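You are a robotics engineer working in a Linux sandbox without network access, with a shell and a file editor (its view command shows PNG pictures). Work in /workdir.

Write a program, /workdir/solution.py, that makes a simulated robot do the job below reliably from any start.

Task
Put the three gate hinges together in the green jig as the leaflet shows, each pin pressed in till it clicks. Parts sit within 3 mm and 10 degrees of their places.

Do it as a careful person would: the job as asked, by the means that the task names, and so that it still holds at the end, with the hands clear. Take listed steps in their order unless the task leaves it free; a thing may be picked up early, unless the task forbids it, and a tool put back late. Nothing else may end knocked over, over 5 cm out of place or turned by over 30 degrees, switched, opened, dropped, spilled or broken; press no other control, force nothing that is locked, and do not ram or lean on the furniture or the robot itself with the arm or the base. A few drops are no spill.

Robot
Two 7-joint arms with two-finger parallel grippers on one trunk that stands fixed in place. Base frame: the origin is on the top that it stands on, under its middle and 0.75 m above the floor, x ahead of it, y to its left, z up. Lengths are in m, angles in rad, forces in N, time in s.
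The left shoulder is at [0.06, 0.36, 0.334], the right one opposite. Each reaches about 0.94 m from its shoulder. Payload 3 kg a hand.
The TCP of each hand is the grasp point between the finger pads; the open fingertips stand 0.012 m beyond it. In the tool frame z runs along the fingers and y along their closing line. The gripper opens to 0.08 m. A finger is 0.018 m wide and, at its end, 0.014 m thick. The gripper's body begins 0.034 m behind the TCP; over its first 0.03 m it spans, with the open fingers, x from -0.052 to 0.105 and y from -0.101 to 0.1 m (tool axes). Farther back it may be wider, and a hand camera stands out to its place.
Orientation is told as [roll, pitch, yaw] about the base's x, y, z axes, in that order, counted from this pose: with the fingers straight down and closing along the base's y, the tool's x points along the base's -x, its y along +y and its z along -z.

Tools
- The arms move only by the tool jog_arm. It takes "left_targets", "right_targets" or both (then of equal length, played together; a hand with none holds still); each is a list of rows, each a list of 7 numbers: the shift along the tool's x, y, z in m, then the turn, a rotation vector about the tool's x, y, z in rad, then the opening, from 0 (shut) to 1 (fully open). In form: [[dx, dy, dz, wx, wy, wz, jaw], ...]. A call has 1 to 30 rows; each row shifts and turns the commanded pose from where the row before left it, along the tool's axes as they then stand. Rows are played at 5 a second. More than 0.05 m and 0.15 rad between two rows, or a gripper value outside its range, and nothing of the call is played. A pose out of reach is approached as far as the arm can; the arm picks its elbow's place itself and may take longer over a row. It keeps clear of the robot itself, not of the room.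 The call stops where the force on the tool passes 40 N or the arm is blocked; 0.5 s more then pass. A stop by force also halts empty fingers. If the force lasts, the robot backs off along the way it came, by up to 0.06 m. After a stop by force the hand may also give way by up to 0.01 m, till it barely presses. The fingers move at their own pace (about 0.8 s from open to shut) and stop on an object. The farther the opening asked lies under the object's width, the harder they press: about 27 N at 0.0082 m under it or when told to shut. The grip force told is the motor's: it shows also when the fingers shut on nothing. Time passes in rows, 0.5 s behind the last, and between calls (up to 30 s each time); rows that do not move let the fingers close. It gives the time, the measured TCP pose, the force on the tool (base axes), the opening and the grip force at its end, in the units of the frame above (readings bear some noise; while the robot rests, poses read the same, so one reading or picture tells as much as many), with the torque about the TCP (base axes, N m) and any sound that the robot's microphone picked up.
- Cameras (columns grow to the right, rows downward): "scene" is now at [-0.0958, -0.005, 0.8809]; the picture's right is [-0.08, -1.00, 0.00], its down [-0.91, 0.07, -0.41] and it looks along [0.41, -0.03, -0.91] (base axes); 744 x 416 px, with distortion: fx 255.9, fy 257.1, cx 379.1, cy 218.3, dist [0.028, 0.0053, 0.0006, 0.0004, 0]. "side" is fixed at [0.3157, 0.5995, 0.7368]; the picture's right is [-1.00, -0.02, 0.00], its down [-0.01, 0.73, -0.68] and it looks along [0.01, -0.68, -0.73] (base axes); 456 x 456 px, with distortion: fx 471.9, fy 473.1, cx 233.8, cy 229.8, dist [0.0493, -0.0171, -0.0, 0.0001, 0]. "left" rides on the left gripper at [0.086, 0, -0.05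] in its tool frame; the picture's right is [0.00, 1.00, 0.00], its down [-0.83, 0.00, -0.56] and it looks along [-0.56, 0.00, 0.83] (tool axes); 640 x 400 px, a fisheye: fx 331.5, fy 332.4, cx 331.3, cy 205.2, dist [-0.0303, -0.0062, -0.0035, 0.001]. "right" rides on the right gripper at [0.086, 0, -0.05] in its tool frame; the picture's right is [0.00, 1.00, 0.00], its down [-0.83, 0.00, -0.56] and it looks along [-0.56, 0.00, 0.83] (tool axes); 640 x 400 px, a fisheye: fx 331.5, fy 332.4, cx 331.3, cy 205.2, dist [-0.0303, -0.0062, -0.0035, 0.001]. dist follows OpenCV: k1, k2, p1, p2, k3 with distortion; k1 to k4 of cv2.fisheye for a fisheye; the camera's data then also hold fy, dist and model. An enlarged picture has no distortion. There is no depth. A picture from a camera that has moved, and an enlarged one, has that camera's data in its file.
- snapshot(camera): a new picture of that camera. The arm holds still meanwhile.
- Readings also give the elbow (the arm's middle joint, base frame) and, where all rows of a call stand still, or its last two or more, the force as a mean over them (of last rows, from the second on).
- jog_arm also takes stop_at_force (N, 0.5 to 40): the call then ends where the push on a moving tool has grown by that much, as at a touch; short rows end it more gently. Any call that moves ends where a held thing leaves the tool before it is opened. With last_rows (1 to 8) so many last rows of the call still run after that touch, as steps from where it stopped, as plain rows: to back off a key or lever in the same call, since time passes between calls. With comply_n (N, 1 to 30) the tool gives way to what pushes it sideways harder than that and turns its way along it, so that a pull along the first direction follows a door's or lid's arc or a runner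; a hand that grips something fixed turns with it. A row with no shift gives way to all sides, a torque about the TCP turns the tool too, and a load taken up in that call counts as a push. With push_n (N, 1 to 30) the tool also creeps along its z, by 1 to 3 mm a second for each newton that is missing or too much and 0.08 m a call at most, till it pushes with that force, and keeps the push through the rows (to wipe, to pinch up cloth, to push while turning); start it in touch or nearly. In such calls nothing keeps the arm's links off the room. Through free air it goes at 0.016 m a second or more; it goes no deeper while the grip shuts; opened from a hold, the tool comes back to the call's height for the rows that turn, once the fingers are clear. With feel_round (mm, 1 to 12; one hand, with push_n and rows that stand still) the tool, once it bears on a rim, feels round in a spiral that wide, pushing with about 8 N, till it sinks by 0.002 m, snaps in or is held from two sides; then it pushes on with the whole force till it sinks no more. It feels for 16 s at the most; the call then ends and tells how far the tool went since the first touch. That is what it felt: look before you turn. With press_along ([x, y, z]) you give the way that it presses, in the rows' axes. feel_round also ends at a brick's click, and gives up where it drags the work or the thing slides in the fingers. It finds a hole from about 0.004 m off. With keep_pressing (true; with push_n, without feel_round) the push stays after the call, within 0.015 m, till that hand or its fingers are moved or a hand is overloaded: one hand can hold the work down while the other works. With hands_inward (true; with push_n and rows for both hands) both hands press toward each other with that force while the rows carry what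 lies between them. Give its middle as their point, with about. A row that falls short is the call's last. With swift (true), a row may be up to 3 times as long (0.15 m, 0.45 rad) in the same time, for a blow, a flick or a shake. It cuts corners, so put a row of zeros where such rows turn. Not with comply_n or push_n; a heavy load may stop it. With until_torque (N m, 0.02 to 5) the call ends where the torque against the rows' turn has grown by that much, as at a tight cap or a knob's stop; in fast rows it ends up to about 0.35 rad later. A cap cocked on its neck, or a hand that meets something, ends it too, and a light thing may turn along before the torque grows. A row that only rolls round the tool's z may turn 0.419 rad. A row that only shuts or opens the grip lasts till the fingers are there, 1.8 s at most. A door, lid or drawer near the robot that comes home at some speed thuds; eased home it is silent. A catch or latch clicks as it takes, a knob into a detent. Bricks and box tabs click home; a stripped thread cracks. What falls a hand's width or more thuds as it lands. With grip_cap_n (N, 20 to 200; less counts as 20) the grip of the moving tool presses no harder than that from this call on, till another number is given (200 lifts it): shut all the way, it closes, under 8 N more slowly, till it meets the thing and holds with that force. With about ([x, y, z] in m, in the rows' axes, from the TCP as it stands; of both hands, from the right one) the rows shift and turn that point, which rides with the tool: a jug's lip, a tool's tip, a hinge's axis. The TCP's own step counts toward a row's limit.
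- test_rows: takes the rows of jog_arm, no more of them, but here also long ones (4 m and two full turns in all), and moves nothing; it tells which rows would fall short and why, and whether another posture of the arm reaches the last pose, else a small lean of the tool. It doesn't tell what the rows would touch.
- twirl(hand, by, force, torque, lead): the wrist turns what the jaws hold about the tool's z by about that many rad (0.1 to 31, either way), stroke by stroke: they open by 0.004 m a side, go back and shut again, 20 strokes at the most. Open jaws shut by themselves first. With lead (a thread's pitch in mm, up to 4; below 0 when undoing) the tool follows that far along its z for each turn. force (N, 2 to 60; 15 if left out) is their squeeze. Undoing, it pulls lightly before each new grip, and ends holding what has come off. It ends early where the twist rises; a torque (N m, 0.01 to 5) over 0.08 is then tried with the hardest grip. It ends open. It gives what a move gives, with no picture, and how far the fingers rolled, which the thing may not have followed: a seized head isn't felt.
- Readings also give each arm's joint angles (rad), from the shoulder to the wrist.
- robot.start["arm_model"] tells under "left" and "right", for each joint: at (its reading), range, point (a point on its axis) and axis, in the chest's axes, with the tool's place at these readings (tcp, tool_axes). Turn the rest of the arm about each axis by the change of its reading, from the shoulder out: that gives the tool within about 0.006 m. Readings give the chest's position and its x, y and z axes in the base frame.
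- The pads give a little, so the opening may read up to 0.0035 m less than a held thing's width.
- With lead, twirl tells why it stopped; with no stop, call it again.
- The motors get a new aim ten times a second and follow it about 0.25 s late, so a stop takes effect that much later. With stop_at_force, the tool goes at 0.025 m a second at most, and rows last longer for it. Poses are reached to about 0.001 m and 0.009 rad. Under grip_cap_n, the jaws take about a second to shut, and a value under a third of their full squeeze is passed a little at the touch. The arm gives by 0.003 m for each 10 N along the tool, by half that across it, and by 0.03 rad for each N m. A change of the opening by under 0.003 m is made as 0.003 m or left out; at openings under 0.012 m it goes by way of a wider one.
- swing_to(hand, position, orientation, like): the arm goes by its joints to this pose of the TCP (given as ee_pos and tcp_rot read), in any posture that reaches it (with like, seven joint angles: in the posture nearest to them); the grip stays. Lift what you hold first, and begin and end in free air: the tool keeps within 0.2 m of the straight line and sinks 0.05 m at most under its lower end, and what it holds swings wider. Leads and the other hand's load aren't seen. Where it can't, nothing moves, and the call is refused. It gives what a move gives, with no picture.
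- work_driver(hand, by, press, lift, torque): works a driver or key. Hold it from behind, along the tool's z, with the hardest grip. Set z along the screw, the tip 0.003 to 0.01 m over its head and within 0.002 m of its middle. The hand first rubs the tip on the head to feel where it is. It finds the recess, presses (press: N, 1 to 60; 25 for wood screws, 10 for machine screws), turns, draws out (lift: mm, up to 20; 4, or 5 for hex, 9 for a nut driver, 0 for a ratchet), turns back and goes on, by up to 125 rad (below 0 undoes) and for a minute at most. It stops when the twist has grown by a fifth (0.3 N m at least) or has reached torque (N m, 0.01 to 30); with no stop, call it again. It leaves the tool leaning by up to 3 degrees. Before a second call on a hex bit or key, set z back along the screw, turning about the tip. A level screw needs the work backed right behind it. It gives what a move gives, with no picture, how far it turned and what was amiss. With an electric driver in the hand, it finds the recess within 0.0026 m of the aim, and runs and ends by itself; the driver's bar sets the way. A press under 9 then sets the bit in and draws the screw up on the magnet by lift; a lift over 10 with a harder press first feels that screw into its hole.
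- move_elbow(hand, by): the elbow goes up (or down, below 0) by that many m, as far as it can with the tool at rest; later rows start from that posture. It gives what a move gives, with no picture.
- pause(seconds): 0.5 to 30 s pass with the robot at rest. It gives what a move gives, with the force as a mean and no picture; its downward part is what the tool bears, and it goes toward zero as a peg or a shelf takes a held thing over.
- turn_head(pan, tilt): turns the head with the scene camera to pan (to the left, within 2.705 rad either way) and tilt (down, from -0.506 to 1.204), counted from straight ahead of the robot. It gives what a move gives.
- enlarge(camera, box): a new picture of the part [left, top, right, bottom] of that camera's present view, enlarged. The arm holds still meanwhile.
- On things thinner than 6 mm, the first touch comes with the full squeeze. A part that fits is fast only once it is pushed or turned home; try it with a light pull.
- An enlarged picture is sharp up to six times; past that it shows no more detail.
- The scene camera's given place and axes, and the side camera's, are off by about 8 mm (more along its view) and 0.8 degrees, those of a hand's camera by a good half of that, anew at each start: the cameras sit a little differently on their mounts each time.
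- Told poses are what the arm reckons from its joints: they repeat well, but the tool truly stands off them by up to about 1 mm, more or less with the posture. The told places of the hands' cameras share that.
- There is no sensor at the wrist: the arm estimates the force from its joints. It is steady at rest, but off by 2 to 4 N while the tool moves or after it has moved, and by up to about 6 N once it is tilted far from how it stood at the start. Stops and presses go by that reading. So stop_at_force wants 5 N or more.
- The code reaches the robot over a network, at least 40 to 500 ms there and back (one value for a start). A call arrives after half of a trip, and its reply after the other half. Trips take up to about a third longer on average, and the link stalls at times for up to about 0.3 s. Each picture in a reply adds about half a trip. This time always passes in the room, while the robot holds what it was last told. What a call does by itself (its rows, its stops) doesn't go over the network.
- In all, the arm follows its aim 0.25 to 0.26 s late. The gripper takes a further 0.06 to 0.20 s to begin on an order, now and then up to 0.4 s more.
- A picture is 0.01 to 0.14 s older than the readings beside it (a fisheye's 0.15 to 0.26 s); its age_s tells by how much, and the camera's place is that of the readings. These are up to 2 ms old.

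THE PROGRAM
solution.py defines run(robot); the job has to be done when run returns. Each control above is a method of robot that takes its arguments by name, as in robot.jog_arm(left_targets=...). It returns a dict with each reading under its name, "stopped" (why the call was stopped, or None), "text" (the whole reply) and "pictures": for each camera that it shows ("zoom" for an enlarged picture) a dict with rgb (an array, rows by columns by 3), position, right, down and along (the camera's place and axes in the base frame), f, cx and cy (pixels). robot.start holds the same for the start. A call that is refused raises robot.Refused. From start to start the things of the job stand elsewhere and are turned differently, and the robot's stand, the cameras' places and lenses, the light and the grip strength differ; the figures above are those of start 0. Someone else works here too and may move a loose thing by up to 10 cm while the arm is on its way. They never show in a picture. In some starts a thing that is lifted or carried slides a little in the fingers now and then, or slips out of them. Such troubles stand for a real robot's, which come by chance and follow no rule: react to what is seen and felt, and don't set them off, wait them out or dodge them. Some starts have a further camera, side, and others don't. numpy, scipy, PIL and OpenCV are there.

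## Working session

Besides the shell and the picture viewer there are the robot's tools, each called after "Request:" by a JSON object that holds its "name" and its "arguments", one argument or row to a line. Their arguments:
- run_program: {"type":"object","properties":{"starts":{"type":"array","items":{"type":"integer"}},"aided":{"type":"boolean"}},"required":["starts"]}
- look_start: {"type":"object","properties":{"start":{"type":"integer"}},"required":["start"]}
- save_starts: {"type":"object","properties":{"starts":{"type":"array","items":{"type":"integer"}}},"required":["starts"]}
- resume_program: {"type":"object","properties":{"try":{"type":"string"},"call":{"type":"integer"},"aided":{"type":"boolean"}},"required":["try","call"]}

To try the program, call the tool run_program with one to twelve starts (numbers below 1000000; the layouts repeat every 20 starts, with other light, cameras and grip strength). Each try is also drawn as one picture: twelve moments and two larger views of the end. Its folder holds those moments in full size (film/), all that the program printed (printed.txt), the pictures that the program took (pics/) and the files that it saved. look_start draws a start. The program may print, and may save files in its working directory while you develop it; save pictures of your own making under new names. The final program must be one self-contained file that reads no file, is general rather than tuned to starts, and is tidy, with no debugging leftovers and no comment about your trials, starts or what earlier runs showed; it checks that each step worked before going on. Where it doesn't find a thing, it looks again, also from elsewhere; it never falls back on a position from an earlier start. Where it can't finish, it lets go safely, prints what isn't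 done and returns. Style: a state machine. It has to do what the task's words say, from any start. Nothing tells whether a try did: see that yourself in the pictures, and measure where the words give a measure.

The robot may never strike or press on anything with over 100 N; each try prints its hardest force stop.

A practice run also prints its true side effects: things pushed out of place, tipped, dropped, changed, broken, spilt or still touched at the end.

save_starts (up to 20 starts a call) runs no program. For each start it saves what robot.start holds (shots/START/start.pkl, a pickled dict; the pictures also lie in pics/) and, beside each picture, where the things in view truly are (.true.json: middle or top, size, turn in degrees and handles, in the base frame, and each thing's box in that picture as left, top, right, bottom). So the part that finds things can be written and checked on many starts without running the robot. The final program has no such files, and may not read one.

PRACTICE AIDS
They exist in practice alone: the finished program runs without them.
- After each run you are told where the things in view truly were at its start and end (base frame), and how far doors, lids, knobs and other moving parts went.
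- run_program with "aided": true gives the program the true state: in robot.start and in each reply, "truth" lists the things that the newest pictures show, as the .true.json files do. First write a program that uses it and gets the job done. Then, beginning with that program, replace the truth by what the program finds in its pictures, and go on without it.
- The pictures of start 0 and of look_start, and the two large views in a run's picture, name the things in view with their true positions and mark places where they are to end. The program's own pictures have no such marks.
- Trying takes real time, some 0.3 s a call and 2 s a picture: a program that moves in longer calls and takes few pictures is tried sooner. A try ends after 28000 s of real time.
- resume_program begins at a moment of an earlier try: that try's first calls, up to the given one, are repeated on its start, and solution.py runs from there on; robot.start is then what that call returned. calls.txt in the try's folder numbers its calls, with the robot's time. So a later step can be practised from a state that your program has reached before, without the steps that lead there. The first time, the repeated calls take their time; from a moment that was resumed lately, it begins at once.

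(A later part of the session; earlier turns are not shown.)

```bash
cd /workdir && cat src/e_rig.py src/f_shape.py src/g_things.py
```

```text
# ---------------------------------------------------------------- robot

FULL_OPENING = 0.08
REST_POSTURES = np.array([(a, -0.45, heading - a, 2.0, 0, 1.55, 0)
                          for a, heading in ((0, 0), (.3, 0), (-.3, 0), (.6, 0), (-.6, 0), (1., 0), (-1., 0))])


class Trouble(Exception):
    """A step did not go as intended."""


class Rig:
    """The two arms, moved in the base frame."""

    def __init__(self, robot):
        self.robot, self.reading = robot, robot.start
        self.aim = {hand: FULL_OPENING for hand in HANDS}

    def call(self, tool, **arguments):
        try:
            reply = getattr(self.robot, tool)(**arguments)
        except self.robot.Refused as refusal:
            raise Trouble(f"{tool} was refused: {refusal}") from None
        if "left_ee_pos" in reply:
            self.reading = reply
        return reply

    def tool(self, hand):
        axes = Rotation.from_euler("xyz", self.reading[hand + "_tcp_rot"]).as_matrix()
        return pose(self.reading[hand + "_ee_pos"], axes @ POINTING_DOWN)

    def joints(self, hand):
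        return np.array(self.reading[hand + "_joint angles"])

    def opening(self, hand):
        return self.reading[hand + "_gripper_width"]

    def force(self, hand):
        return np.array(self.reading.get(hand + "_mean force", self.reading[hand + "_force"]))

    def play(self, hand, rows, **options):
        jaw = float(np.clip(self.aim[hand] / FULL_OPENING, 0, 1))
        rows = [[*map(float, row), jaw] for row in rows]
        return self.call("jog_arm", **{hand + "_targets": rows}, **options)

    def jog(self, hand, *goals, strides=0.02, **options):
        """Move the tool straight from pose to pose, in rows no longer than the strides."""
        tool, rows = self.tool(hand), []
        for goal, stride in zip(goals, np.broadcast_to(strides, len(goals))):
            gap = difference(tool, goal)
            count = 1 + int(max(np.linalg.norm(gap[:3]) / stride, np.linalg.norm(gap[3:]) / 0.1))
            axes = turn(np.outer(np.arange(count) / count, gap[3:])) @ tool[:3, :3]
            rows.extend(np.c_[gap[:3] @ axes, gap[3:] @ axes] / count)
            tool = goal
        return self.play(hand, rows, **options)

    def set_opening(self, hand, opening, **options):
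        self.aim[hand] = opening
        return self.play(hand, np.zeros((1, 6)), **options)

    def swing(self, hand, joints):
        """Move the joints straight to a posture, in pieces short enough for the robot to accept.

        Gives how far the joints ended from it."""
        way = np.linspace(self.joints(hand), joints, 25)
        tools = link_frames(hand, way)[:, 8]
        done, end = 0, len(way) - 1
        while done < end:
            places = tools[done:end + 1, :3, 3]
            stray = np.linalg.norm(places - np.linspace(places[0], places[-1], len(places)), axis=1).max()
            if stray > 0.15 or places[:, 2].min() < places[[0, -1], 2].min() - 0.035:
                end -= 1
                continue
            angles = Rotation.from_matrix(tools[end, :3, :3] @ POINTING_DOWN).as_euler("xyz")
            try:
                reply = self.call("swing_to", hand=hand, position=tools[end, :3, 3].tolist(),
                                  orientation=angles.tolist(), like=way[end].tolist())
            except Trouble:
                if end == done + 1 or np.abs(way[end] - way[done]).max() < 0.25:
                    raise
                end = done + max(1, (end - done) // 3)
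                continue
            if reply["stopped"]:
                raise Trouble(reply["stopped"])
            done, end = end, len(way) - 1
        return np.abs(self.joints(hand) - joints).max()


# ---------------------------------------------------------------- shapes

class Shape:
    """The edges and the solid pieces of a thing, in its own frame."""

    def __init__(self):
        self.edges, self.solids, self.rods, self.balls = [], [], [], []

    def line(self, a, b, count=12):
        a, b = np.array(a, float), np.array(b, float)
        self.edges.append(np.c_[np.linspace(a, b, count + 2)[1:-1], np.tile(unit(b - a), (count, 1))])

    def frame(self, corners, count=12):
        for a, b in zip(corners, np.roll(corners, 1, 0)):
            self.line(a, b, count)

    def ring(self, radius, z, centre=(0, 0), gap=0.0, count=48):
        angle = gap + (np.arange(count) + 0.5) * 2 * (np.pi - gap) / count
        out = np.c_[np.cos(angle), np.sin(angle), 0 * angle]
        self.edges.append(np.c_[(*centre, z) + radius * out, np.cross(UP, out)])

    def slab(self, low, high):
        middle, half = np.add(high, low) / 2, np.subtract(high, low) / 2
        self.solids.append(lambda p: (np.abs(p - middle) - half).max(-1))

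    def rod(self, radius, low, high, centre=(0, 0), bore=-1.0, outlined=True):
        def distance(p):
            out = np.hypot(p[..., 0] - centre[0], p[..., 1] - centre[1])
            return np.max([out - radius, bore - out, low - p[..., 2], p[..., 2] - high], axis=0)
        self.solids.append(distance)
        if outlined:
            self.rods.append((radius, low, high, np.array(centre)))

    def ball(self, radius, z):
        self.solids.append(lambda p: np.linalg.norm(p - z * UP, axis=-1) - radius)
        self.balls.append((radius, z * UP))

    def outline(self, eye):
        """Points and directions of the edges, with the silhouettes seen from eye."""
        extra = Shape()
        for radius, low, high, centre in self.rods:
            dx, dy = eye[:2] - centre
            spread = np.arccos(min(1.0, radius / np.hypot(dx, dy)))
            for angle in np.arctan2(dy, dx) + np.array([-spread, spread]):
                side = centre + radius * np.array([np.cos(angle), np.sin(angle)])
                extra.line((*side, low), (*side, high), 12)
        for radius, centre in self.balls:
            toward, near = unit(eye - centre), radius / np.linalg.norm(eye - centre)
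            across = unit(np.cross(toward, (0.01, 0.02, 1)))
            out = turn(np.outer(np.arange(40) * np.pi / 20, toward)) @ across
            extra.edges.append(np.c_[centre + radius * (near * toward + np.sqrt(1 - near ** 2) * out), np.cross(toward, out)])
        edges = np.concatenate(self.edges + extra.edges)
        return edges[:, :3], edges[:, 3:]

    def hides(self, points, eye, margin):
        """Which points lie behind this shape, grown by margin."""
        steps = np.geomspace(0.001, 0.16, 44)
        rays = points[:, None] + steps[:, None] * unit(eye - points)[:, None]
        hidden = np.zeros(len(points), bool)
        for distance in self.solids:
            hidden |= (distance(rays) < margin).any(1)
        return hidden


# ---------------------------------------------------------------- the things of the job

SIZES = ("small", "medium", "large")
BARREL_RADIUS = np.array([10.5, 12.0, 13.5]) * MM
BARREL_HEIGHT = np.array([42.0, 49.0, 56.0]) * MM
BLADE_REACH = np.array([52.5, 61.0, 69.5]) * MM
BLADE_THICKNESS = 4 * MM
PIN_RADIUS = np.array([6.0, 7.0, 8.0]) * MM
PIN_LENGTH, PIN_DEPTH, WASHER_HEIGHT = 52 * MM, 22 * MM, 5 * MM
PLATE_TOP, SOCKET_TOP, BOARD_TOP, PIN_BLOCK_TOP, POST_TOP = 12 * MM, 28 * MM, 11 * MM, 27 * MM, 20 * MM
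JIG_HALF, PIN_BLOCK_HALF = np.array([0.065, 0.13]), np.array([0.09, 0.022])
SOCKETS = np.array([(-0.015, y) for y in (0.085, 0.0, -0.085)])
LEAFLET_HALF_WIDTH, LEAFLET_LENGTH, LEAFLET_LEAN = 0.21, 0.306, np.radians(30)

# A way to hold a part: the width between the fingers and the poses of the tool, in the part's frame, that serve alike.
Grip = namedtuple("Grip", "cost width tools")


def rectangle(x0, x1, y0, y1, z):
    return np.array([(x0, y0, z), (x1, y0, z), (x1, y1, z), (x0, y1, z)])


def gripper_shape(opening):
    shape = Shape()
    shape.slab((-0.022, -0.104, -0.1), (0.022, 0.104, -0.035))
    for side in (-1, 1):
        for inner, outer, back, front in ((0.0005, 0.015, -0.011, 0.0125), (0.009, 0.028, -0.04, -0.008)):
            low, high = sorted(side * (opening / 2 + np.array([inner, outer])))
            shape.slab((-0.0105, low, back), (0.0105, high, front))
    return shape


def jig_shape():
    """The jig, with x along its slots."""
    shape = Shape()
    x, y = JIG_HALF - 1.25 * MM
    shape.frame(rectangle(-x, x, -y, y, PLATE_TOP), 24)
    shape.slab((-x, -y, 0), (x, y, PLATE_TOP))
    for centre, radius in zip(SOCKETS, BARREL_RADIUS):
        for wider, z in ((5.6, SOCKET_TOP), (2.0, SOCKET_TOP), (0.46, SOCKET_TOP - 1.5 * MM), (5.6, PLATE_TOP)):
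            shape.ring(radius + wider * MM, z, centre, gap=0.45, count=40)
        shape.rod(radius + 5.6 * MM, PLATE_TOP, SOCKET_TOP, centre, bore=radius + 2 * MM)
        near, far = centre[0] + 35.9 * MM, centre[0] + 50.05 * MM
        for side in (-1, 1):
            low, high = sorted(centre[1] + side * np.array([4.54, 8.07]) * MM)
            for z in (PLATE_TOP, 23 * MM):
                shape.frame(rectangle(near, far, low, high, z), 4)
            shape.slab((near, low - 2 * MM * (side > 0), 0), (far, high + 2 * MM * (side < 0), 20 * MM))
            shape.slab((near, low, 0), (far, high, 23 * MM))
    return shape


def leaf_shape(size, upper, with_blade=True):
    """A leaf standing on its foot, with x along the blade."""
    shape, radius, height = Shape(), BARREL_RADIUS[size], BARREL_HEIGHT[size]
    bore, notch = PIN_RADIUS[size] + 0.2 * MM, 0.2 * with_blade
    shape.ring(radius, 0.5 * MM, gap=notch)
    if upper:
        shape.rod(radius, 0.5 * MM, height - 0.9 * MM)
        shape.ring(radius, height - 0.9 * MM, gap=notch)
        shape.ball(0.61 * radius, height + 2.5 * MM + 0.515 * radius)
    else:
        shape.rod(radius, 0.5 * MM, height - 0.5 * MM, bore=bore + 0.8 * MM)
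        shape.ring(radius - 0.1 * MM, height - 0.3 * MM, gap=notch)
        shape.ring(bore + 0.8 * MM, height, count=36)
        shape.ring(bore, height - 0.8 * MM, count=24)
    if with_blade:
        end, low, high = BLADE_REACH[size] - 0.2 * MM, 0.3 * MM, height - 0.35 * MM
        for y in (-1.95 * MM, 1.95 * MM):
            shape.line((radius, y, low), (end, y, low), 16)
            shape.line((radius, y, high), (end, y, high), 20)
            shape.line((end, y, low), (end, y, high), 12)
        shape.line((end, -2 * MM, high), (end, 2 * MM, high), 3)
        shape.slab((radius - MM, -1.95 * MM, 0), (end, 1.95 * MM, high))
    return shape


def pin_shape(size):
    shape, radius = Shape(), PIN_RADIUS[size]
    shape.rod(radius, MM, PIN_LENGTH - MM)
    shape.ring(radius, 0.7 * MM)
    shape.ring(radius, PIN_LENGTH - MM)
    shape.ring(radius - MM, PIN_LENGTH)
    return shape


def washer_shape(size):
    shape, radius, bore = Shape(), BARREL_RADIUS[size] - 0.25 * MM, PIN_RADIUS[size] + 0.4 * MM
    shape.rod(radius, 0, WASHER_HEIGHT, bore=bore + 0.8 * MM, outlined=False)
    shape.ring(radius, 0.2 * MM)
    shape.ring(radius, WASHER_HEIGHT - 0.2 * MM)
    shape.ring(bore + 0.8 * MM, WASHER_HEIGHT)
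    return shape


class Part:
    """A loose part: what it is, where it belongs in the jig and where it was last seen."""

    def __init__(self, kind, size):
        self.kind, self.size, self.name = kind, size, f"{SIZES[size]} {kind}"
        self.frame, self.seated = None, False
        self.radius, self.height, self.reach = BARREL_RADIUS[size], BARREL_HEIGHT[size], 0.0
        shoulder = PLATE_TOP + BARREL_HEIGHT[size]
        pin_top = shoulder - PIN_DEPTH + PIN_LENGTH
        if kind == "pin":
            self.shape = self.core = pin_shape(size)
            self.radius, self.height, self.grip_level = PIN_RADIUS[size], PIN_LENGTH, PIN_LENGTH - 6 * MM
            self.store_level, level, self.mouth = BOARD_TOP, shoulder - PIN_DEPTH, shoulder
        elif kind == "washer":
            self.shape = self.core = washer_shape(size)
            self.radius, self.height, self.grip_level = self.radius - 0.25 * MM, WASHER_HEIGHT, WASHER_HEIGHT / 2
            self.store_level, level, self.mouth = POST_TOP, shoulder, pin_top
        else:
            upper = kind == "upper leaf"
            self.shape, self.core = leaf_shape(size, upper), leaf_shape(size, upper, with_blade=False)
            self.reach, self.store_level = BLADE_REACH[size], BOARD_TOP
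            self.grip_level = self.height - (5 if upper else 8) * MM
            self.height += upper * (2.5 * MM + 1.125 * self.radius)
            level, self.mouth = (shoulder + WASHER_HEIGHT, pin_top) if upper else (PLATE_TOP, SOCKET_TOP)
        self.seat = standing(*SOCKETS[size], level, np.pi * (kind == "upper leaf"))

    def corners(self, frame):
        r = self.radius
        points = [*rectangle(-r, r, -r, r, 0), *rectangle(-r, r, -r, r, self.height)]
        return apply(frame, points + [(self.reach, 0, 0), (self.reach, 0, self.grip_level)])

    def boxes(self):
        r = self.radius
        boxes = [block(self.frame, (-r, -r, 0), (r, r, self.height))]
        if self.reach:
            boxes.append(block(self.frame, (0, -2 * MM, 0), (self.reach, 2 * MM, BARREL_HEIGHT[self.size])))
        return boxes

    def balls(self, in_hand):
        """Balls in the tool's frame that cover the part while it is held."""
        r = self.radius
        levels = np.linspace(min(r, self.height) / 2, self.height - min(r, self.height) / 2, 3)
        middles = [(x, 0, z) for x in np.linspace(0, self.reach - r / 2, 4 if self.reach else 1) for z in levels]
        return np.c_[apply(in_hand, middles), np.full(len(middles), 1.1 * r)]

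    def grips(self):
        """The ways to hold the part, handiest first."""
        def tools(out, spins, lean, short=(0, 0, 0)):
            return [standing(out, 0, self.grip_level, np.radians(spin))
                    @ pose(axes=POINTING_DOWN @ turn((0, np.radians(lean), 0))) @ pose(short) for spin in spins]

        round_about = range(0, 360, 15)
        if self.kind == "pin":
            return [Grip(abs(lean) / 25, 2 * self.radius, tools(0, round_about, lean)) for lean in (0, -10, 10, -20, 20)]
        if self.kind == "washer":
            return [Grip(abs(lean) / 25 + 60 * out, 2 * self.radius, tools(0, round_about, lean, (out, 0, -7.5 * MM)))
                    for lean, out in ((0, 0), (-8, 0), (8, 0), (-16, 0), (16, 0), (-16, 4 * MM), (-21, 5 * MM), (-26, 5 * MM))]
        grips = [Grip(abs(by) / 300 + abs(lean) / 25 + 0.8 * (side == 0), 2 * self.radius, tools(0, [side + by], lean))
                 for side, turns in ((180, (0, -15, 15, -30, 30)), (0, (0, -30, 30)))
                 for by in turns for lean in (0, -10, 10)]
        grips += [Grip(0.4 + 20 * out + abs(lean) / 25, BLADE_THICKNESS, tools(out, [side], lean))
                  for out in (self.radius + 15 * MM, self.reach - 11 * MM) for side in (180, 0) for lean in (0, -10, 10)]
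        return sorted(grips, key=lambda grip: grip.cost)


class Bench:
    """What is known of the things on the top."""

    def __init__(self):
        self.parts = [Part(kind, size) for kind in ("lower leaf", "pin", "washer", "upper leaf") for size in range(3)]
        self.jig_shape, self.jig, self.leaflet, self.pin_block = jig_shape(), None, None, None
        self.surveyed = False

    def stack(self, size):
        return [part for part in self.parts if part.size == size and part.seated]

    def boxes(self, without=()):
        """The obstacles for the arms; where the things are not known yet, the room that they may take."""
        known = [part for part in self.parts if part.frame is not None]
        side = max([0.58] + [0.115 - part.frame[1, 3] for part in known])
        boxes = [block(pose(), (-1, -2, 0), (1, -side, 2)), block(pose(), (0.63, -1, 0), (1, 1, 2))]
        if self.leaflet is None:
            boxes.append(block(pose(), (0.1, -1, 0), (1, 1, 0.28)))
        else:
            face = self.leaflet @ pose(axes=turn((0, LEAFLET_LEAN, 0)))
            boxes.append(block(face, (-0.005, -LEAFLET_HALF_WIDTH - 0.005, 0), (0.05, LEAFLET_HALF_WIDTH + 0.005, LEAFLET_LENGTH)))
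        if not self.surveyed:
            boxes.append(block(pose(), (0.1, -1, 0), (1, 1, 0.09)))
        if self.pin_block is not None:
            boxes.append(block(self.pin_block, (*-PIN_BLOCK_HALF, 0), (*PIN_BLOCK_HALF, PIN_BLOCK_TOP)))
        if self.jig is not None:
            boxes.append(block(self.jig, (*-JIG_HALF, 0), (*JIG_HALF, PLATE_TOP)))
        return boxes + [box for part in known if part not in without for box in part.boxes()]

    def screens(self, near, without=()):
        """The shapes that may hide something at the place near."""
        return [(part.shape, part.frame) for part in self.parts if part.frame is not None and part not in without
                and np.linalg.norm(part.frame[:2, 3] - near[:2, 3]) < 0.12]
```

```bash
cd /workdir && cat src/h_sight.py src/h_sweep.py src/i_pilot.py
```

```text
# ---------------------------------------------------------------- fitting shapes to pictures

DIRECTIONS = 12


def camera_pose(picture):
    axes = Rotation.from_matrix(np.array([picture[k] for k in ("right", "down", "along")], float).T)
    return pose(picture["position"], axes.as_matrix())


def sample(image, pixels):
    pixels = np.asarray(pixels, np.float32)
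    return cv2.remap(image, pixels[..., 0], pixels[..., 1], cv2.INTER_LINEAR, borderMode=cv2.BORDER_REPLICATE)


def edge_maps(image):
    """For each direction of an edge's normal, how clearly each pixel shows such an edge (0 to 1)."""
    image = cv2.GaussianBlur(np.sqrt(image + 10), (0, 0), 0.6)
    gx, gy = (cv2.Sobel(image, cv2.CV_32F, 1 - i, i, scale=1 / 8) for i in range(2))
    xx, xy, yy = (gx * gx).sum(2), (gx * gy).sum(2), (gy * gy).sum(2)
    size = np.sqrt(xx + yy) + 1e-6
    clear = size / (size + 0.08 + cv2.blur(size, (7, 7)))
    angle = np.arange(DIRECTIONS, dtype=np.float32)[:, None, None] * np.float32(np.pi / DIRECTIONS)
    along = (xx * np.cos(angle) ** 2 + xy * np.sin(2 * angle) + yy * np.sin(angle) ** 2) / size ** 2
    return clear * (along ** 6 - 0.15)


class View:
    """A picture from a hand camera, with the pose that the arm reckons for it."""

    def __init__(self, picture, told_mount, mount, opening):
        self.image = np.asarray(picture["rgb"], np.float32)
        self.tool = camera_pose(picture) @ inverse(told_mount)
        self.mount, self.opening = mount, opening
        self.focal = np.array([picture["f"], picture.get("fy", picture["f"])])
        self.centre = np.array([picture["cx"], picture["cy"]])
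        self.fisheye = picture["dist"] if picture.get("model") == "fisheye" else None
        self.size = np.array(self.image.shape[1::-1])

    @property
    def camera(self):
        return self.tool @ self.mount

    def pixels(self, points):
        """Where points, given in the camera's frame, show in the picture."""
        if self.fisheye is None:
            return points[..., :2] / np.maximum(points[..., 2:], 1e-3) * self.focal + self.centre
        out = np.linalg.norm(points[..., :2], axis=-1, keepdims=True) + 1e-9
        angle = np.arctan2(out, points[..., 2:])
        bent = angle * np.polyval([*self.fisheye[::-1], 1], angle ** 2)
        return points[..., :2] * bent / out * self.focal + self.centre

    def holds(self, pixels, border=3):
        return ((pixels > border) & (pixels < self.size - 1 - border)).all(-1)


class Trace:
    """The edges of a shape that a view shows, if the shape stands at a given frame."""

    def __init__(self, view, shape, frame, screens):
        self.view = view
        camera = view.camera
        eye = apply(inverse(frame), camera[:3, 3])
        points, ways = shape.outline(eye)
        local = inverse(camera) @ frame
        shown = np.flatnonzero(view.holds(view.pixels(apply(local, points))))
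        shown = shown[~shape.hides(points[shown], eye, -0.1 * MM)]
        for other, place in [*screens, (gripper_shape(view.opening), view.tool)]:
            into = inverse(place) @ frame
            shown = shown[~other.hides(apply(into, points[shown]), apply(into, eye), 0.0)]
        self.shown, self.points, self.ways = shown, points[shown], ways[shown]
        self.scale = view.focal[0] / np.median(np.linalg.norm(points - eye, axis=1))

    def pixels(self, local):
        return self.view.pixels(apply(local, self.points))

    def normals(self, local):
        way = self.view.pixels(apply(local, self.points + 0.1 * MM * self.ways)) - self.pixels(local)
        return unit(way[:, ::-1] * (1, -1))

    def offsets(self, local, reach):
        """How far across each edge point the picture shows an edge (pixels), and how clearly."""
        if not len(self.points):
            return np.zeros(0), np.zeros(0)
        pixels, normals = self.pixels(local), self.normals(local)
        reach = max(reach * self.scale, 0.9)
        pace = max(1.0, reach / 6)
        steps = pace * np.arange(-int(2.5 * reach / pace) - 5, int(2.5 * reach / pace) + 6)
        across = pixels[:, None] + steps[:, None] * normals[:, None]
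        along = normals[:, None, ::-1] * (1, -1) * max(0.8, 0.2 * MM * self.scale)
        profile = sum(sample(self.view.image, across + k * along) for k in range(-2, 3)) / 5
        profile = gaussian_filter1d(profile, 1.0, axis=1, mode="nearest")
        slope = np.linalg.norm(np.gradient(profile, axis=1), axis=2) / np.sqrt(profile.mean(2) + 10)
        before, at, after = slope[:, :-2], slope[:, 1:-1], slope[:, 2:]
        floor = minimum_filter1d(slope, 9, axis=1)[:, 1:-1]
        rise = (at - floor) * ((at > before) & (at >= after))
        clear = rise ** 2 / (rise ** 2 + (0.1 + 0.15 * maximum_filter1d(slope, 9, axis=1)[:, 1:-1]) ** 2)
        places = steps[1:-1] + pace * np.clip((after - before) / (4 * at - 2 * before - 2 * after + 1e-9), -1, 1)
        best = np.arange(len(pixels)), (clear * np.exp(-0.5 * (places / reach) ** 2)).argmax(1)
        return places[best], clear[best]


def settle(traces, locals_of, values, spreads, reaches=(0.8 * MM, 0.5 * MM, 0.3 * MM, 0.2 * MM)):
    """Adjust values till the traces lie on edges; locals_of(values) gives their frames in the cameras.

    Values are expected within spreads of zero. Gives them with the share of edge points that is borne out."""
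    values = np.array(values, float)
    for reach in reaches:
        rows, gaps, weights, widths = [], [], [], []
        trials = [locals_of(values + step) for step in np.diag(np.full(len(values), 1e-5))]
        for i, (trace, local) in enumerate(zip(traces, locals_of(values))):
            gap, clear = trace.offsets(local, reach)
            moves = np.stack([trace.pixels(trial[i]) for trial in trials], 2) - trace.pixels(local)[..., None]
            rows.append(np.einsum("ni,nij->nj", trace.normals(local), moves) / 1e-5 / trace.scale)
            gaps.append(gap / trace.scale)
            weights.append(clear)
            widths.append(np.full(len(gap), 0.6 / trace.scale))
        rows, gaps, weights, widths = map(np.concatenate, (rows, gaps, weights, widths))
        step = np.zeros(len(values))
        for narrowing in (1.0, 0.7, 0.5, 0.5):
            width = np.maximum(reach * narrowing, widths)
            weight = weights / (1 + ((gaps - rows @ step) / width) ** 2) ** 2 / (4 * width) ** 2
            normal = rows.T @ (weight[:, None] * rows) + np.diag(spreads ** -2.0)
            step = np.linalg.solve(normal, rows.T @ (weight * gaps) - values / spreads ** 2)
        values = values + step
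    borne = weights * np.exp(-0.5 * ((gaps - rows @ step) / np.maximum(0.15 * MM, widths)) ** 2)
    return values, borne.sum() / max(len(borne), 30)


def likely_shifts(traces, locals_of, spreads, grain, count):
    """The few sets of values, within about twice their spreads, that best lay the traces on edges."""
    origin, random, tables = np.zeros(len(spreads)), np.random.default_rng(0), []
    trials = [locals_of(step * 0.1) for step in np.diag(spreads)]
    for i, (trace, local) in enumerate(zip(traces, locals_of(origin))):
        shrink = min(1.0, 1 / (grain * trace.scale))
        maps = edge_maps(cv2.resize(trace.view.image, None, fx=shrink, fy=shrink, interpolation=cv2.INTER_AREA))
        normals, pixels = trace.normals(local), trace.pixels(local)
        layer = np.round(np.arctan2(normals[:, 1], normals[:, 0]) * DIRECTIONS / np.pi).astype(int) % DIRECTIONS
        moves = np.stack([trace.pixels(trial[i]) - pixels for trial in trials]) * 10 * shrink
        tables.append((np.pad(maps, ((0, 0), (1, 1), (1, 1))), layer, (pixels + 0.5) * shrink + 1, moves))

    def merits(shifts):
        total = 0.0
        for maps, layer, pixels, moves in tables:
            places = (pixels + np.tensordot(shifts, moves, 1)).astype(int)
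            columns, rows = np.clip(places[..., 0], 0, maps.shape[2] - 1), np.clip(places[..., 1], 0, maps.shape[1] - 1)
            total = total + maps[layer, rows, columns].sum(1)
        return total / max(30, sum(len(table[1]) for table in tables)) - 0.004 * (shifts ** 2).sum(1)

    moves = np.concatenate([table[3] for table in tables], 1).reshape(len(spreads), -1)
    metric = moves @ moves.T / max(1, moves.shape[1] / 2)
    blur = np.linalg.cholesky(np.linalg.inv(metric + np.eye(len(spreads))))
    shifts = random.normal(size=(4000, len(spreads))) * random.uniform(0.3, 1.5, (4000, 1))
    for keep, wander in ((200, 2.0), (100, 1.0), (60, 0.5)):
        shifts = shifts[np.argsort(-merits(shifts))[:keep]]
        near = np.repeat(shifts, 10, 0)
        shifts = np.r_[shifts, near + wander * random.normal(size=near.shape) @ blur.T]
    found = []
    for shift in shifts[np.argsort(-merits(shifts))]:
        if len(found) < count and all((shift - other) @ metric @ (shift - other) > 1 for other in found):
            found.append(shift)
    return [shift * spreads for shift in found]


def locate(views, shape, frame, spreads, screens=(), axes=np.eye(3), grain=0.7 * MM):
    """The frame near the given one in which the views best show the shape, and how well they do (0 to 1).

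    spreads tell how far off it may be: three shifts along, then three turns about, the given axes."""
    spreads, basis = np.maximum(spreads, 1e-6), np.kron(np.eye(2), axes)

    def placed(values):
        return nudged(frame, basis @ values)

    def locals_of(values):
        return [inverse(view.camera) @ placed(values) for view in views]

    def traces_at(values):
        return [Trace(view, shape, placed(values), screens) for view in views]

    origin = np.zeros(6)
    traces = traces_at(origin)
    if sum(len(trace.points) for trace in traces) < 10:
        return frame, 0.0
    fits = [settle(traces_at(values), locals_of, values, spreads)
            for values in likely_shifts(traces, locals_of, spreads, grain, 4)]
    fits.append(settle(traces, locals_of, origin, spreads))
    values, _ = max(fits, key=lambda fit: fit[1] - 0.004 * ((fit[0] / spreads) ** 2).sum())
    values, share = settle(traces_at(values), locals_of, values, spreads, (0.3 * MM, 0.2 * MM, 0.2 * MM))
    return placed(values), share


# ---------------------------------------------------------------- searching the top

WORK_AREA = np.array([(0.04, -0.62), (0.58, 0.54)])


def around(place, reach):
    return np.clip([place[:2] - reach, place[:2] + reach], *WORK_AREA)


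class Plan:
    """The edges in a view, as they lie on the top when cast there from the camera."""

    def __init__(self, view, grain):
        self.eye, self.grain, self.corner = view.camera[:3, 3], grain, WORK_AREA[0] - 0.2
        finer = min(1.0, 2 * self.eye[2] / view.focal[0] / grain)
        x, y = (np.arange(low, high, grain) for low, high in zip(self.corner, WORK_AREA[1] + (0.6, 0.2)))
        places = np.stack(np.broadcast_arrays(x[:, None], y, 0.0), -1)
        points = apply(inverse(view.camera), places)
        pixels = view.pixels(points)
        self.image = sample(cv2.GaussianBlur(view.image, (0, 0), 0.3 / finer), pixels)
        self.shown = view.holds(pixels) & (unit(points)[..., 2] > 0.5)
        few = apply(inverse(view.tool), places[::4, ::4]).reshape(-1, 3)
        hidden = gripper_shape(view.opening).hides(view.mount[:3, 3] + 0.17 * unit(few - view.mount[:3, 3]), view.mount[:3, 3], 0.003)
        self.shown &= ~np.kron(hidden.reshape(-(-len(x) // 4), -1), np.ones((4, 4), bool))[:len(x), :len(y)]
        self.maps = edge_maps(self.image) * self.shown

    def cast(self, points):
        """Rows and columns of the plan on which points fall."""
        stretch = self.eye[2] / np.maximum(self.eye[2] - points[..., 2:], 0.02)
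        return (self.eye[:2] + stretch * (points - self.eye)[..., :2] - self.corner) / self.grain

    def tally(self, shape, frame, dx, dy, most=90):
        """For the shape at each shift from frame: how well its edges are borne out, and what share is in sight."""
        eye = apply(inverse(frame), self.eye)
        points, ways = shape.outline(eye)
        seen = np.flatnonzero(~shape.hides(points, eye, -0.1 * MM))
        seen = seen[np.linspace(0, len(seen) - 1, min(most, len(seen))).astype(int)]
        places = apply(frame, points[seen])
        cells = self.cast(places)
        way = self.cast(apply(frame, points[seen] + 0.1 * MM * ways[seen])) - cells
        layer = np.round(np.arctan2(-way[:, 1], way[:, 0]) * DIRECTIONS / np.pi).astype(int) % DIRECTIONS
        rate = (self.cast(places + (1, 0, 0)) - cells)[:, :1]
        rows, columns = (np.clip(cells[:, i, None] + rate * shift + 0.5, 0, self.shown.shape[i] - 1).astype(int)
                         for i, shift in enumerate((dx, dy)))
        rows, columns = rows[:, :, None], columns[:, None]
        return self.maps[layer[:, None, None], rows, columns].mean(0), self.shown[rows[::6], columns[::6]].mean(0)


def sweep(plans, shape, rests, area, count, tile=0.09):
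    """The likeliest frames of a shape that lies like one of the rests, shifted to anywhere in the area."""
    grain, found = plans[0].grain, []
    xs, ys = (np.array_split(np.arange(low, high + 1e-6, grain), 1 + int((high - low) / tile)) for low, high in area.T)
    for x, y in product(xs, ys):
        middle = np.array([x.mean(), y.mean(), 0])
        near = [plan for plan in plans if plan.shown[np.ix_(*(
            np.clip(plan.cast(middle)[i] + np.linspace(-tile, tile, 5) / 2 / grain, 0, plan.shown.shape[i] - 1).astype(int)
            for i in range(2)))].any()]
        for rest in rests if near else []:
            merit, sight = np.sum([plan.tally(shape, shifted(rest, middle), x - middle[0], y - middle[1]) for plan in near], 0)
            merit /= sight + 0.7
            peaks = np.argwhere(merit == cv2.dilate(merit, np.ones((7, 7))))
            for i, j in peaks[np.argsort(-merit[tuple(peaks.T)])[:3]]:
                found.append((merit[i, j], rest, (x[i], y[j], 0)))
    result = []
    for merit, rest, shift in sorted(found, key=lambda each: -each[0])[:60 * count]:
        frame = shifted(rest, shift)
        if len(result) < count and all(np.abs(difference(frame, other) / ((0.008,) * 3 + (0.5,) * 3)).max() > 1 for _, other in result):
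            result.append((merit, frame))
    return result


# ---------------------------------------------------------------- choosing postures and ways

Stance = namedtuple("Stance", "cost slack hand joints park tool")
LEAST_SLACK = -0.003


def stances(hand, now, tools, lift, boxes, opening):
    """Postures lift above any of the tool poses, from which the hand can go straight down to it; best first.

    now holds the present joint angles of both arms. The other arm is parked elsewhere where that helps."""
    found = [postures(hand, tool, 90) for tool in tools]
    goals, joints = np.repeat(tools, [len(rows) for rows in found], 0), np.concatenate(found)
    usable = (joint_room(joints) > GAP_JOINT) & (np.abs(joints[:, 0]) < 2.2)
    goals, joints, result = goals[usable], joints[usable], []
    effort = 0.02 * np.abs(joints - now[hand]).sum(1) + 0.12 * joints[:, 4] ** 2

    def cramp(slack):
        return 100 * np.maximum(0, 0.015 - slack)

    for index, park in enumerate([now[OTHER[hand]], *REST_POSTURES] if len(joints) else []):
        space = Space(hand, park, boxes, finger_balls(opening))
        slack = space.slack(joints)
        best = np.argsort(effort + cramp(slack))[:30]
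        best = best[slack[best] > LEAST_SLACK]
        if len(best):
            tracks = glide(hand, joints[best], pose(lift * UP) @ goals[best])
            slack = space.slack(tracks.reshape(-1, 7)).reshape(len(best), -1).min(1)
            haste = np.abs(np.diff(tracks, axis=1)).max((1, 2))
            costs = effort[best] + cramp(slack) + 3 * haste + 0.2 * (index > 0)
            result += [Stance(cost, room, hand, track[-1], park, goal)
                       for cost, room, track, goal, pace in zip(costs, slack, tracks, goals[best], haste)
                       if room > LEAST_SLACK and pace < 0.25]
        if any(stance.slack > 0.013 for stance in result):
            break
        if index == 0 and Space(hand, None, boxes, space.extra).slack(joints).max() < max(
                [LEAST_SLACK] + [stance.slack + 0.002 for stance in result]):
            break
    return sorted(result, key=lambda stance: stance.cost)


class Pilot:
    """Brings a hand from one place of work to the next."""

    def __init__(self, rig, bench):
        self.rig, self.bench = rig, bench
        self.load = {hand: np.zeros((0, 4)) for hand in HANDS}

    def stances(self, hand, tools, lift=0.0, without=(), opening=FULL_OPENING):
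        now = {each: self.rig.joints(each) for each in HANDS}
        return stances(hand, now, tools, lift, self.bench.boxes(without), opening)

    def travel(self, hand, joints):
        """Swing an arm to a posture, round the things and the other arm."""
        extra = np.r_[finger_balls(self.rig.opening(hand)), self.load[hand]]
        for _ in range(3):
            if np.abs(self.rig.joints(hand) - joints).max() < 0.03:
                return
            space = Space(hand, self.rig.joints(OTHER[hand]), self.bench.boxes(), extra, boldness=0.5)
            way = space.route(self.rig.joints(hand), joints)
            if way is None:
                raise Trouble(f"the {hand} arm has no free way")
            if all(self.rig.swing(hand, posture) < 0.25 or posture is way[-1] for posture in way):
                return
        raise Trouble(f"the {hand} arm does not follow its way")

    def take_up(self, choices):
        """Go to the first of the stances that the robot accepts."""
        trouble = Trouble("no posture reaches the place")
        while choices:
            stance = choices[0]
            try:
                if Space(OTHER[stance.hand], self.rig.joints(stance.hand), [], finger_balls(FULL_OPENING)).slack(stance.park) < 0:
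                    self.travel(stance.hand, REST_POSTURES[0])
                self.travel(OTHER[stance.hand], stance.park)
                self.travel(stance.hand, stance.joints)
                return stance
            except Trouble as error:
                trouble = error
                note(error)
                choices = [other for other in choices if np.abs(other.joints - stance.joints).max() > 0.3]
        raise trouble


class Eyes:
    """The hand cameras."""

    def __init__(self, rig):
        pictures = rig.robot.start["pictures"]
        self.rig, self.told = rig, {hand: inverse(rig.tool(hand)) @ camera_pose(pictures[hand]) for hand in HANDS}
        self.mount = dict(self.told)
        self.lens = {hand: self.view_of(hand, pictures[hand]) for hand in HANDS}

    def view_of(self, hand, picture):
        return View(picture, self.told[hand], self.mount[hand], self.rig.opening(hand))

    def whole(self, hand):
        return self.view_of(hand, self.rig.call("snapshot", camera=hand)["pictures"][hand])

    def close(self, hand, points, margin=0.006):
        """An enlarged view of the points, with a margin round them."""
        lens = self.lens[hand]
        points = np.reshape(points, (-1, 1, 3)) + margin * np.r_[np.eye(3), -np.eye(3)]
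        pixels = lens.pixels(apply(inverse(self.rig.tool(hand) @ self.mount[hand]), points.reshape(-1, 3)))
        low, high = np.clip(pixels.min(0), 0, lens.size), np.clip(pixels.max(0), 0, lens.size)
        half = np.clip((high - low).max() / 2, 54, lens.size.min() / 2)
        middle = np.clip((low + high) / 2, half, lens.size - half)
        box = [int(value) for value in (*(middle - half), *(middle + half))]
        return self.view_of(hand, self.rig.call("enlarge", camera=hand, box=box)["pictures"]["zoom"])
```

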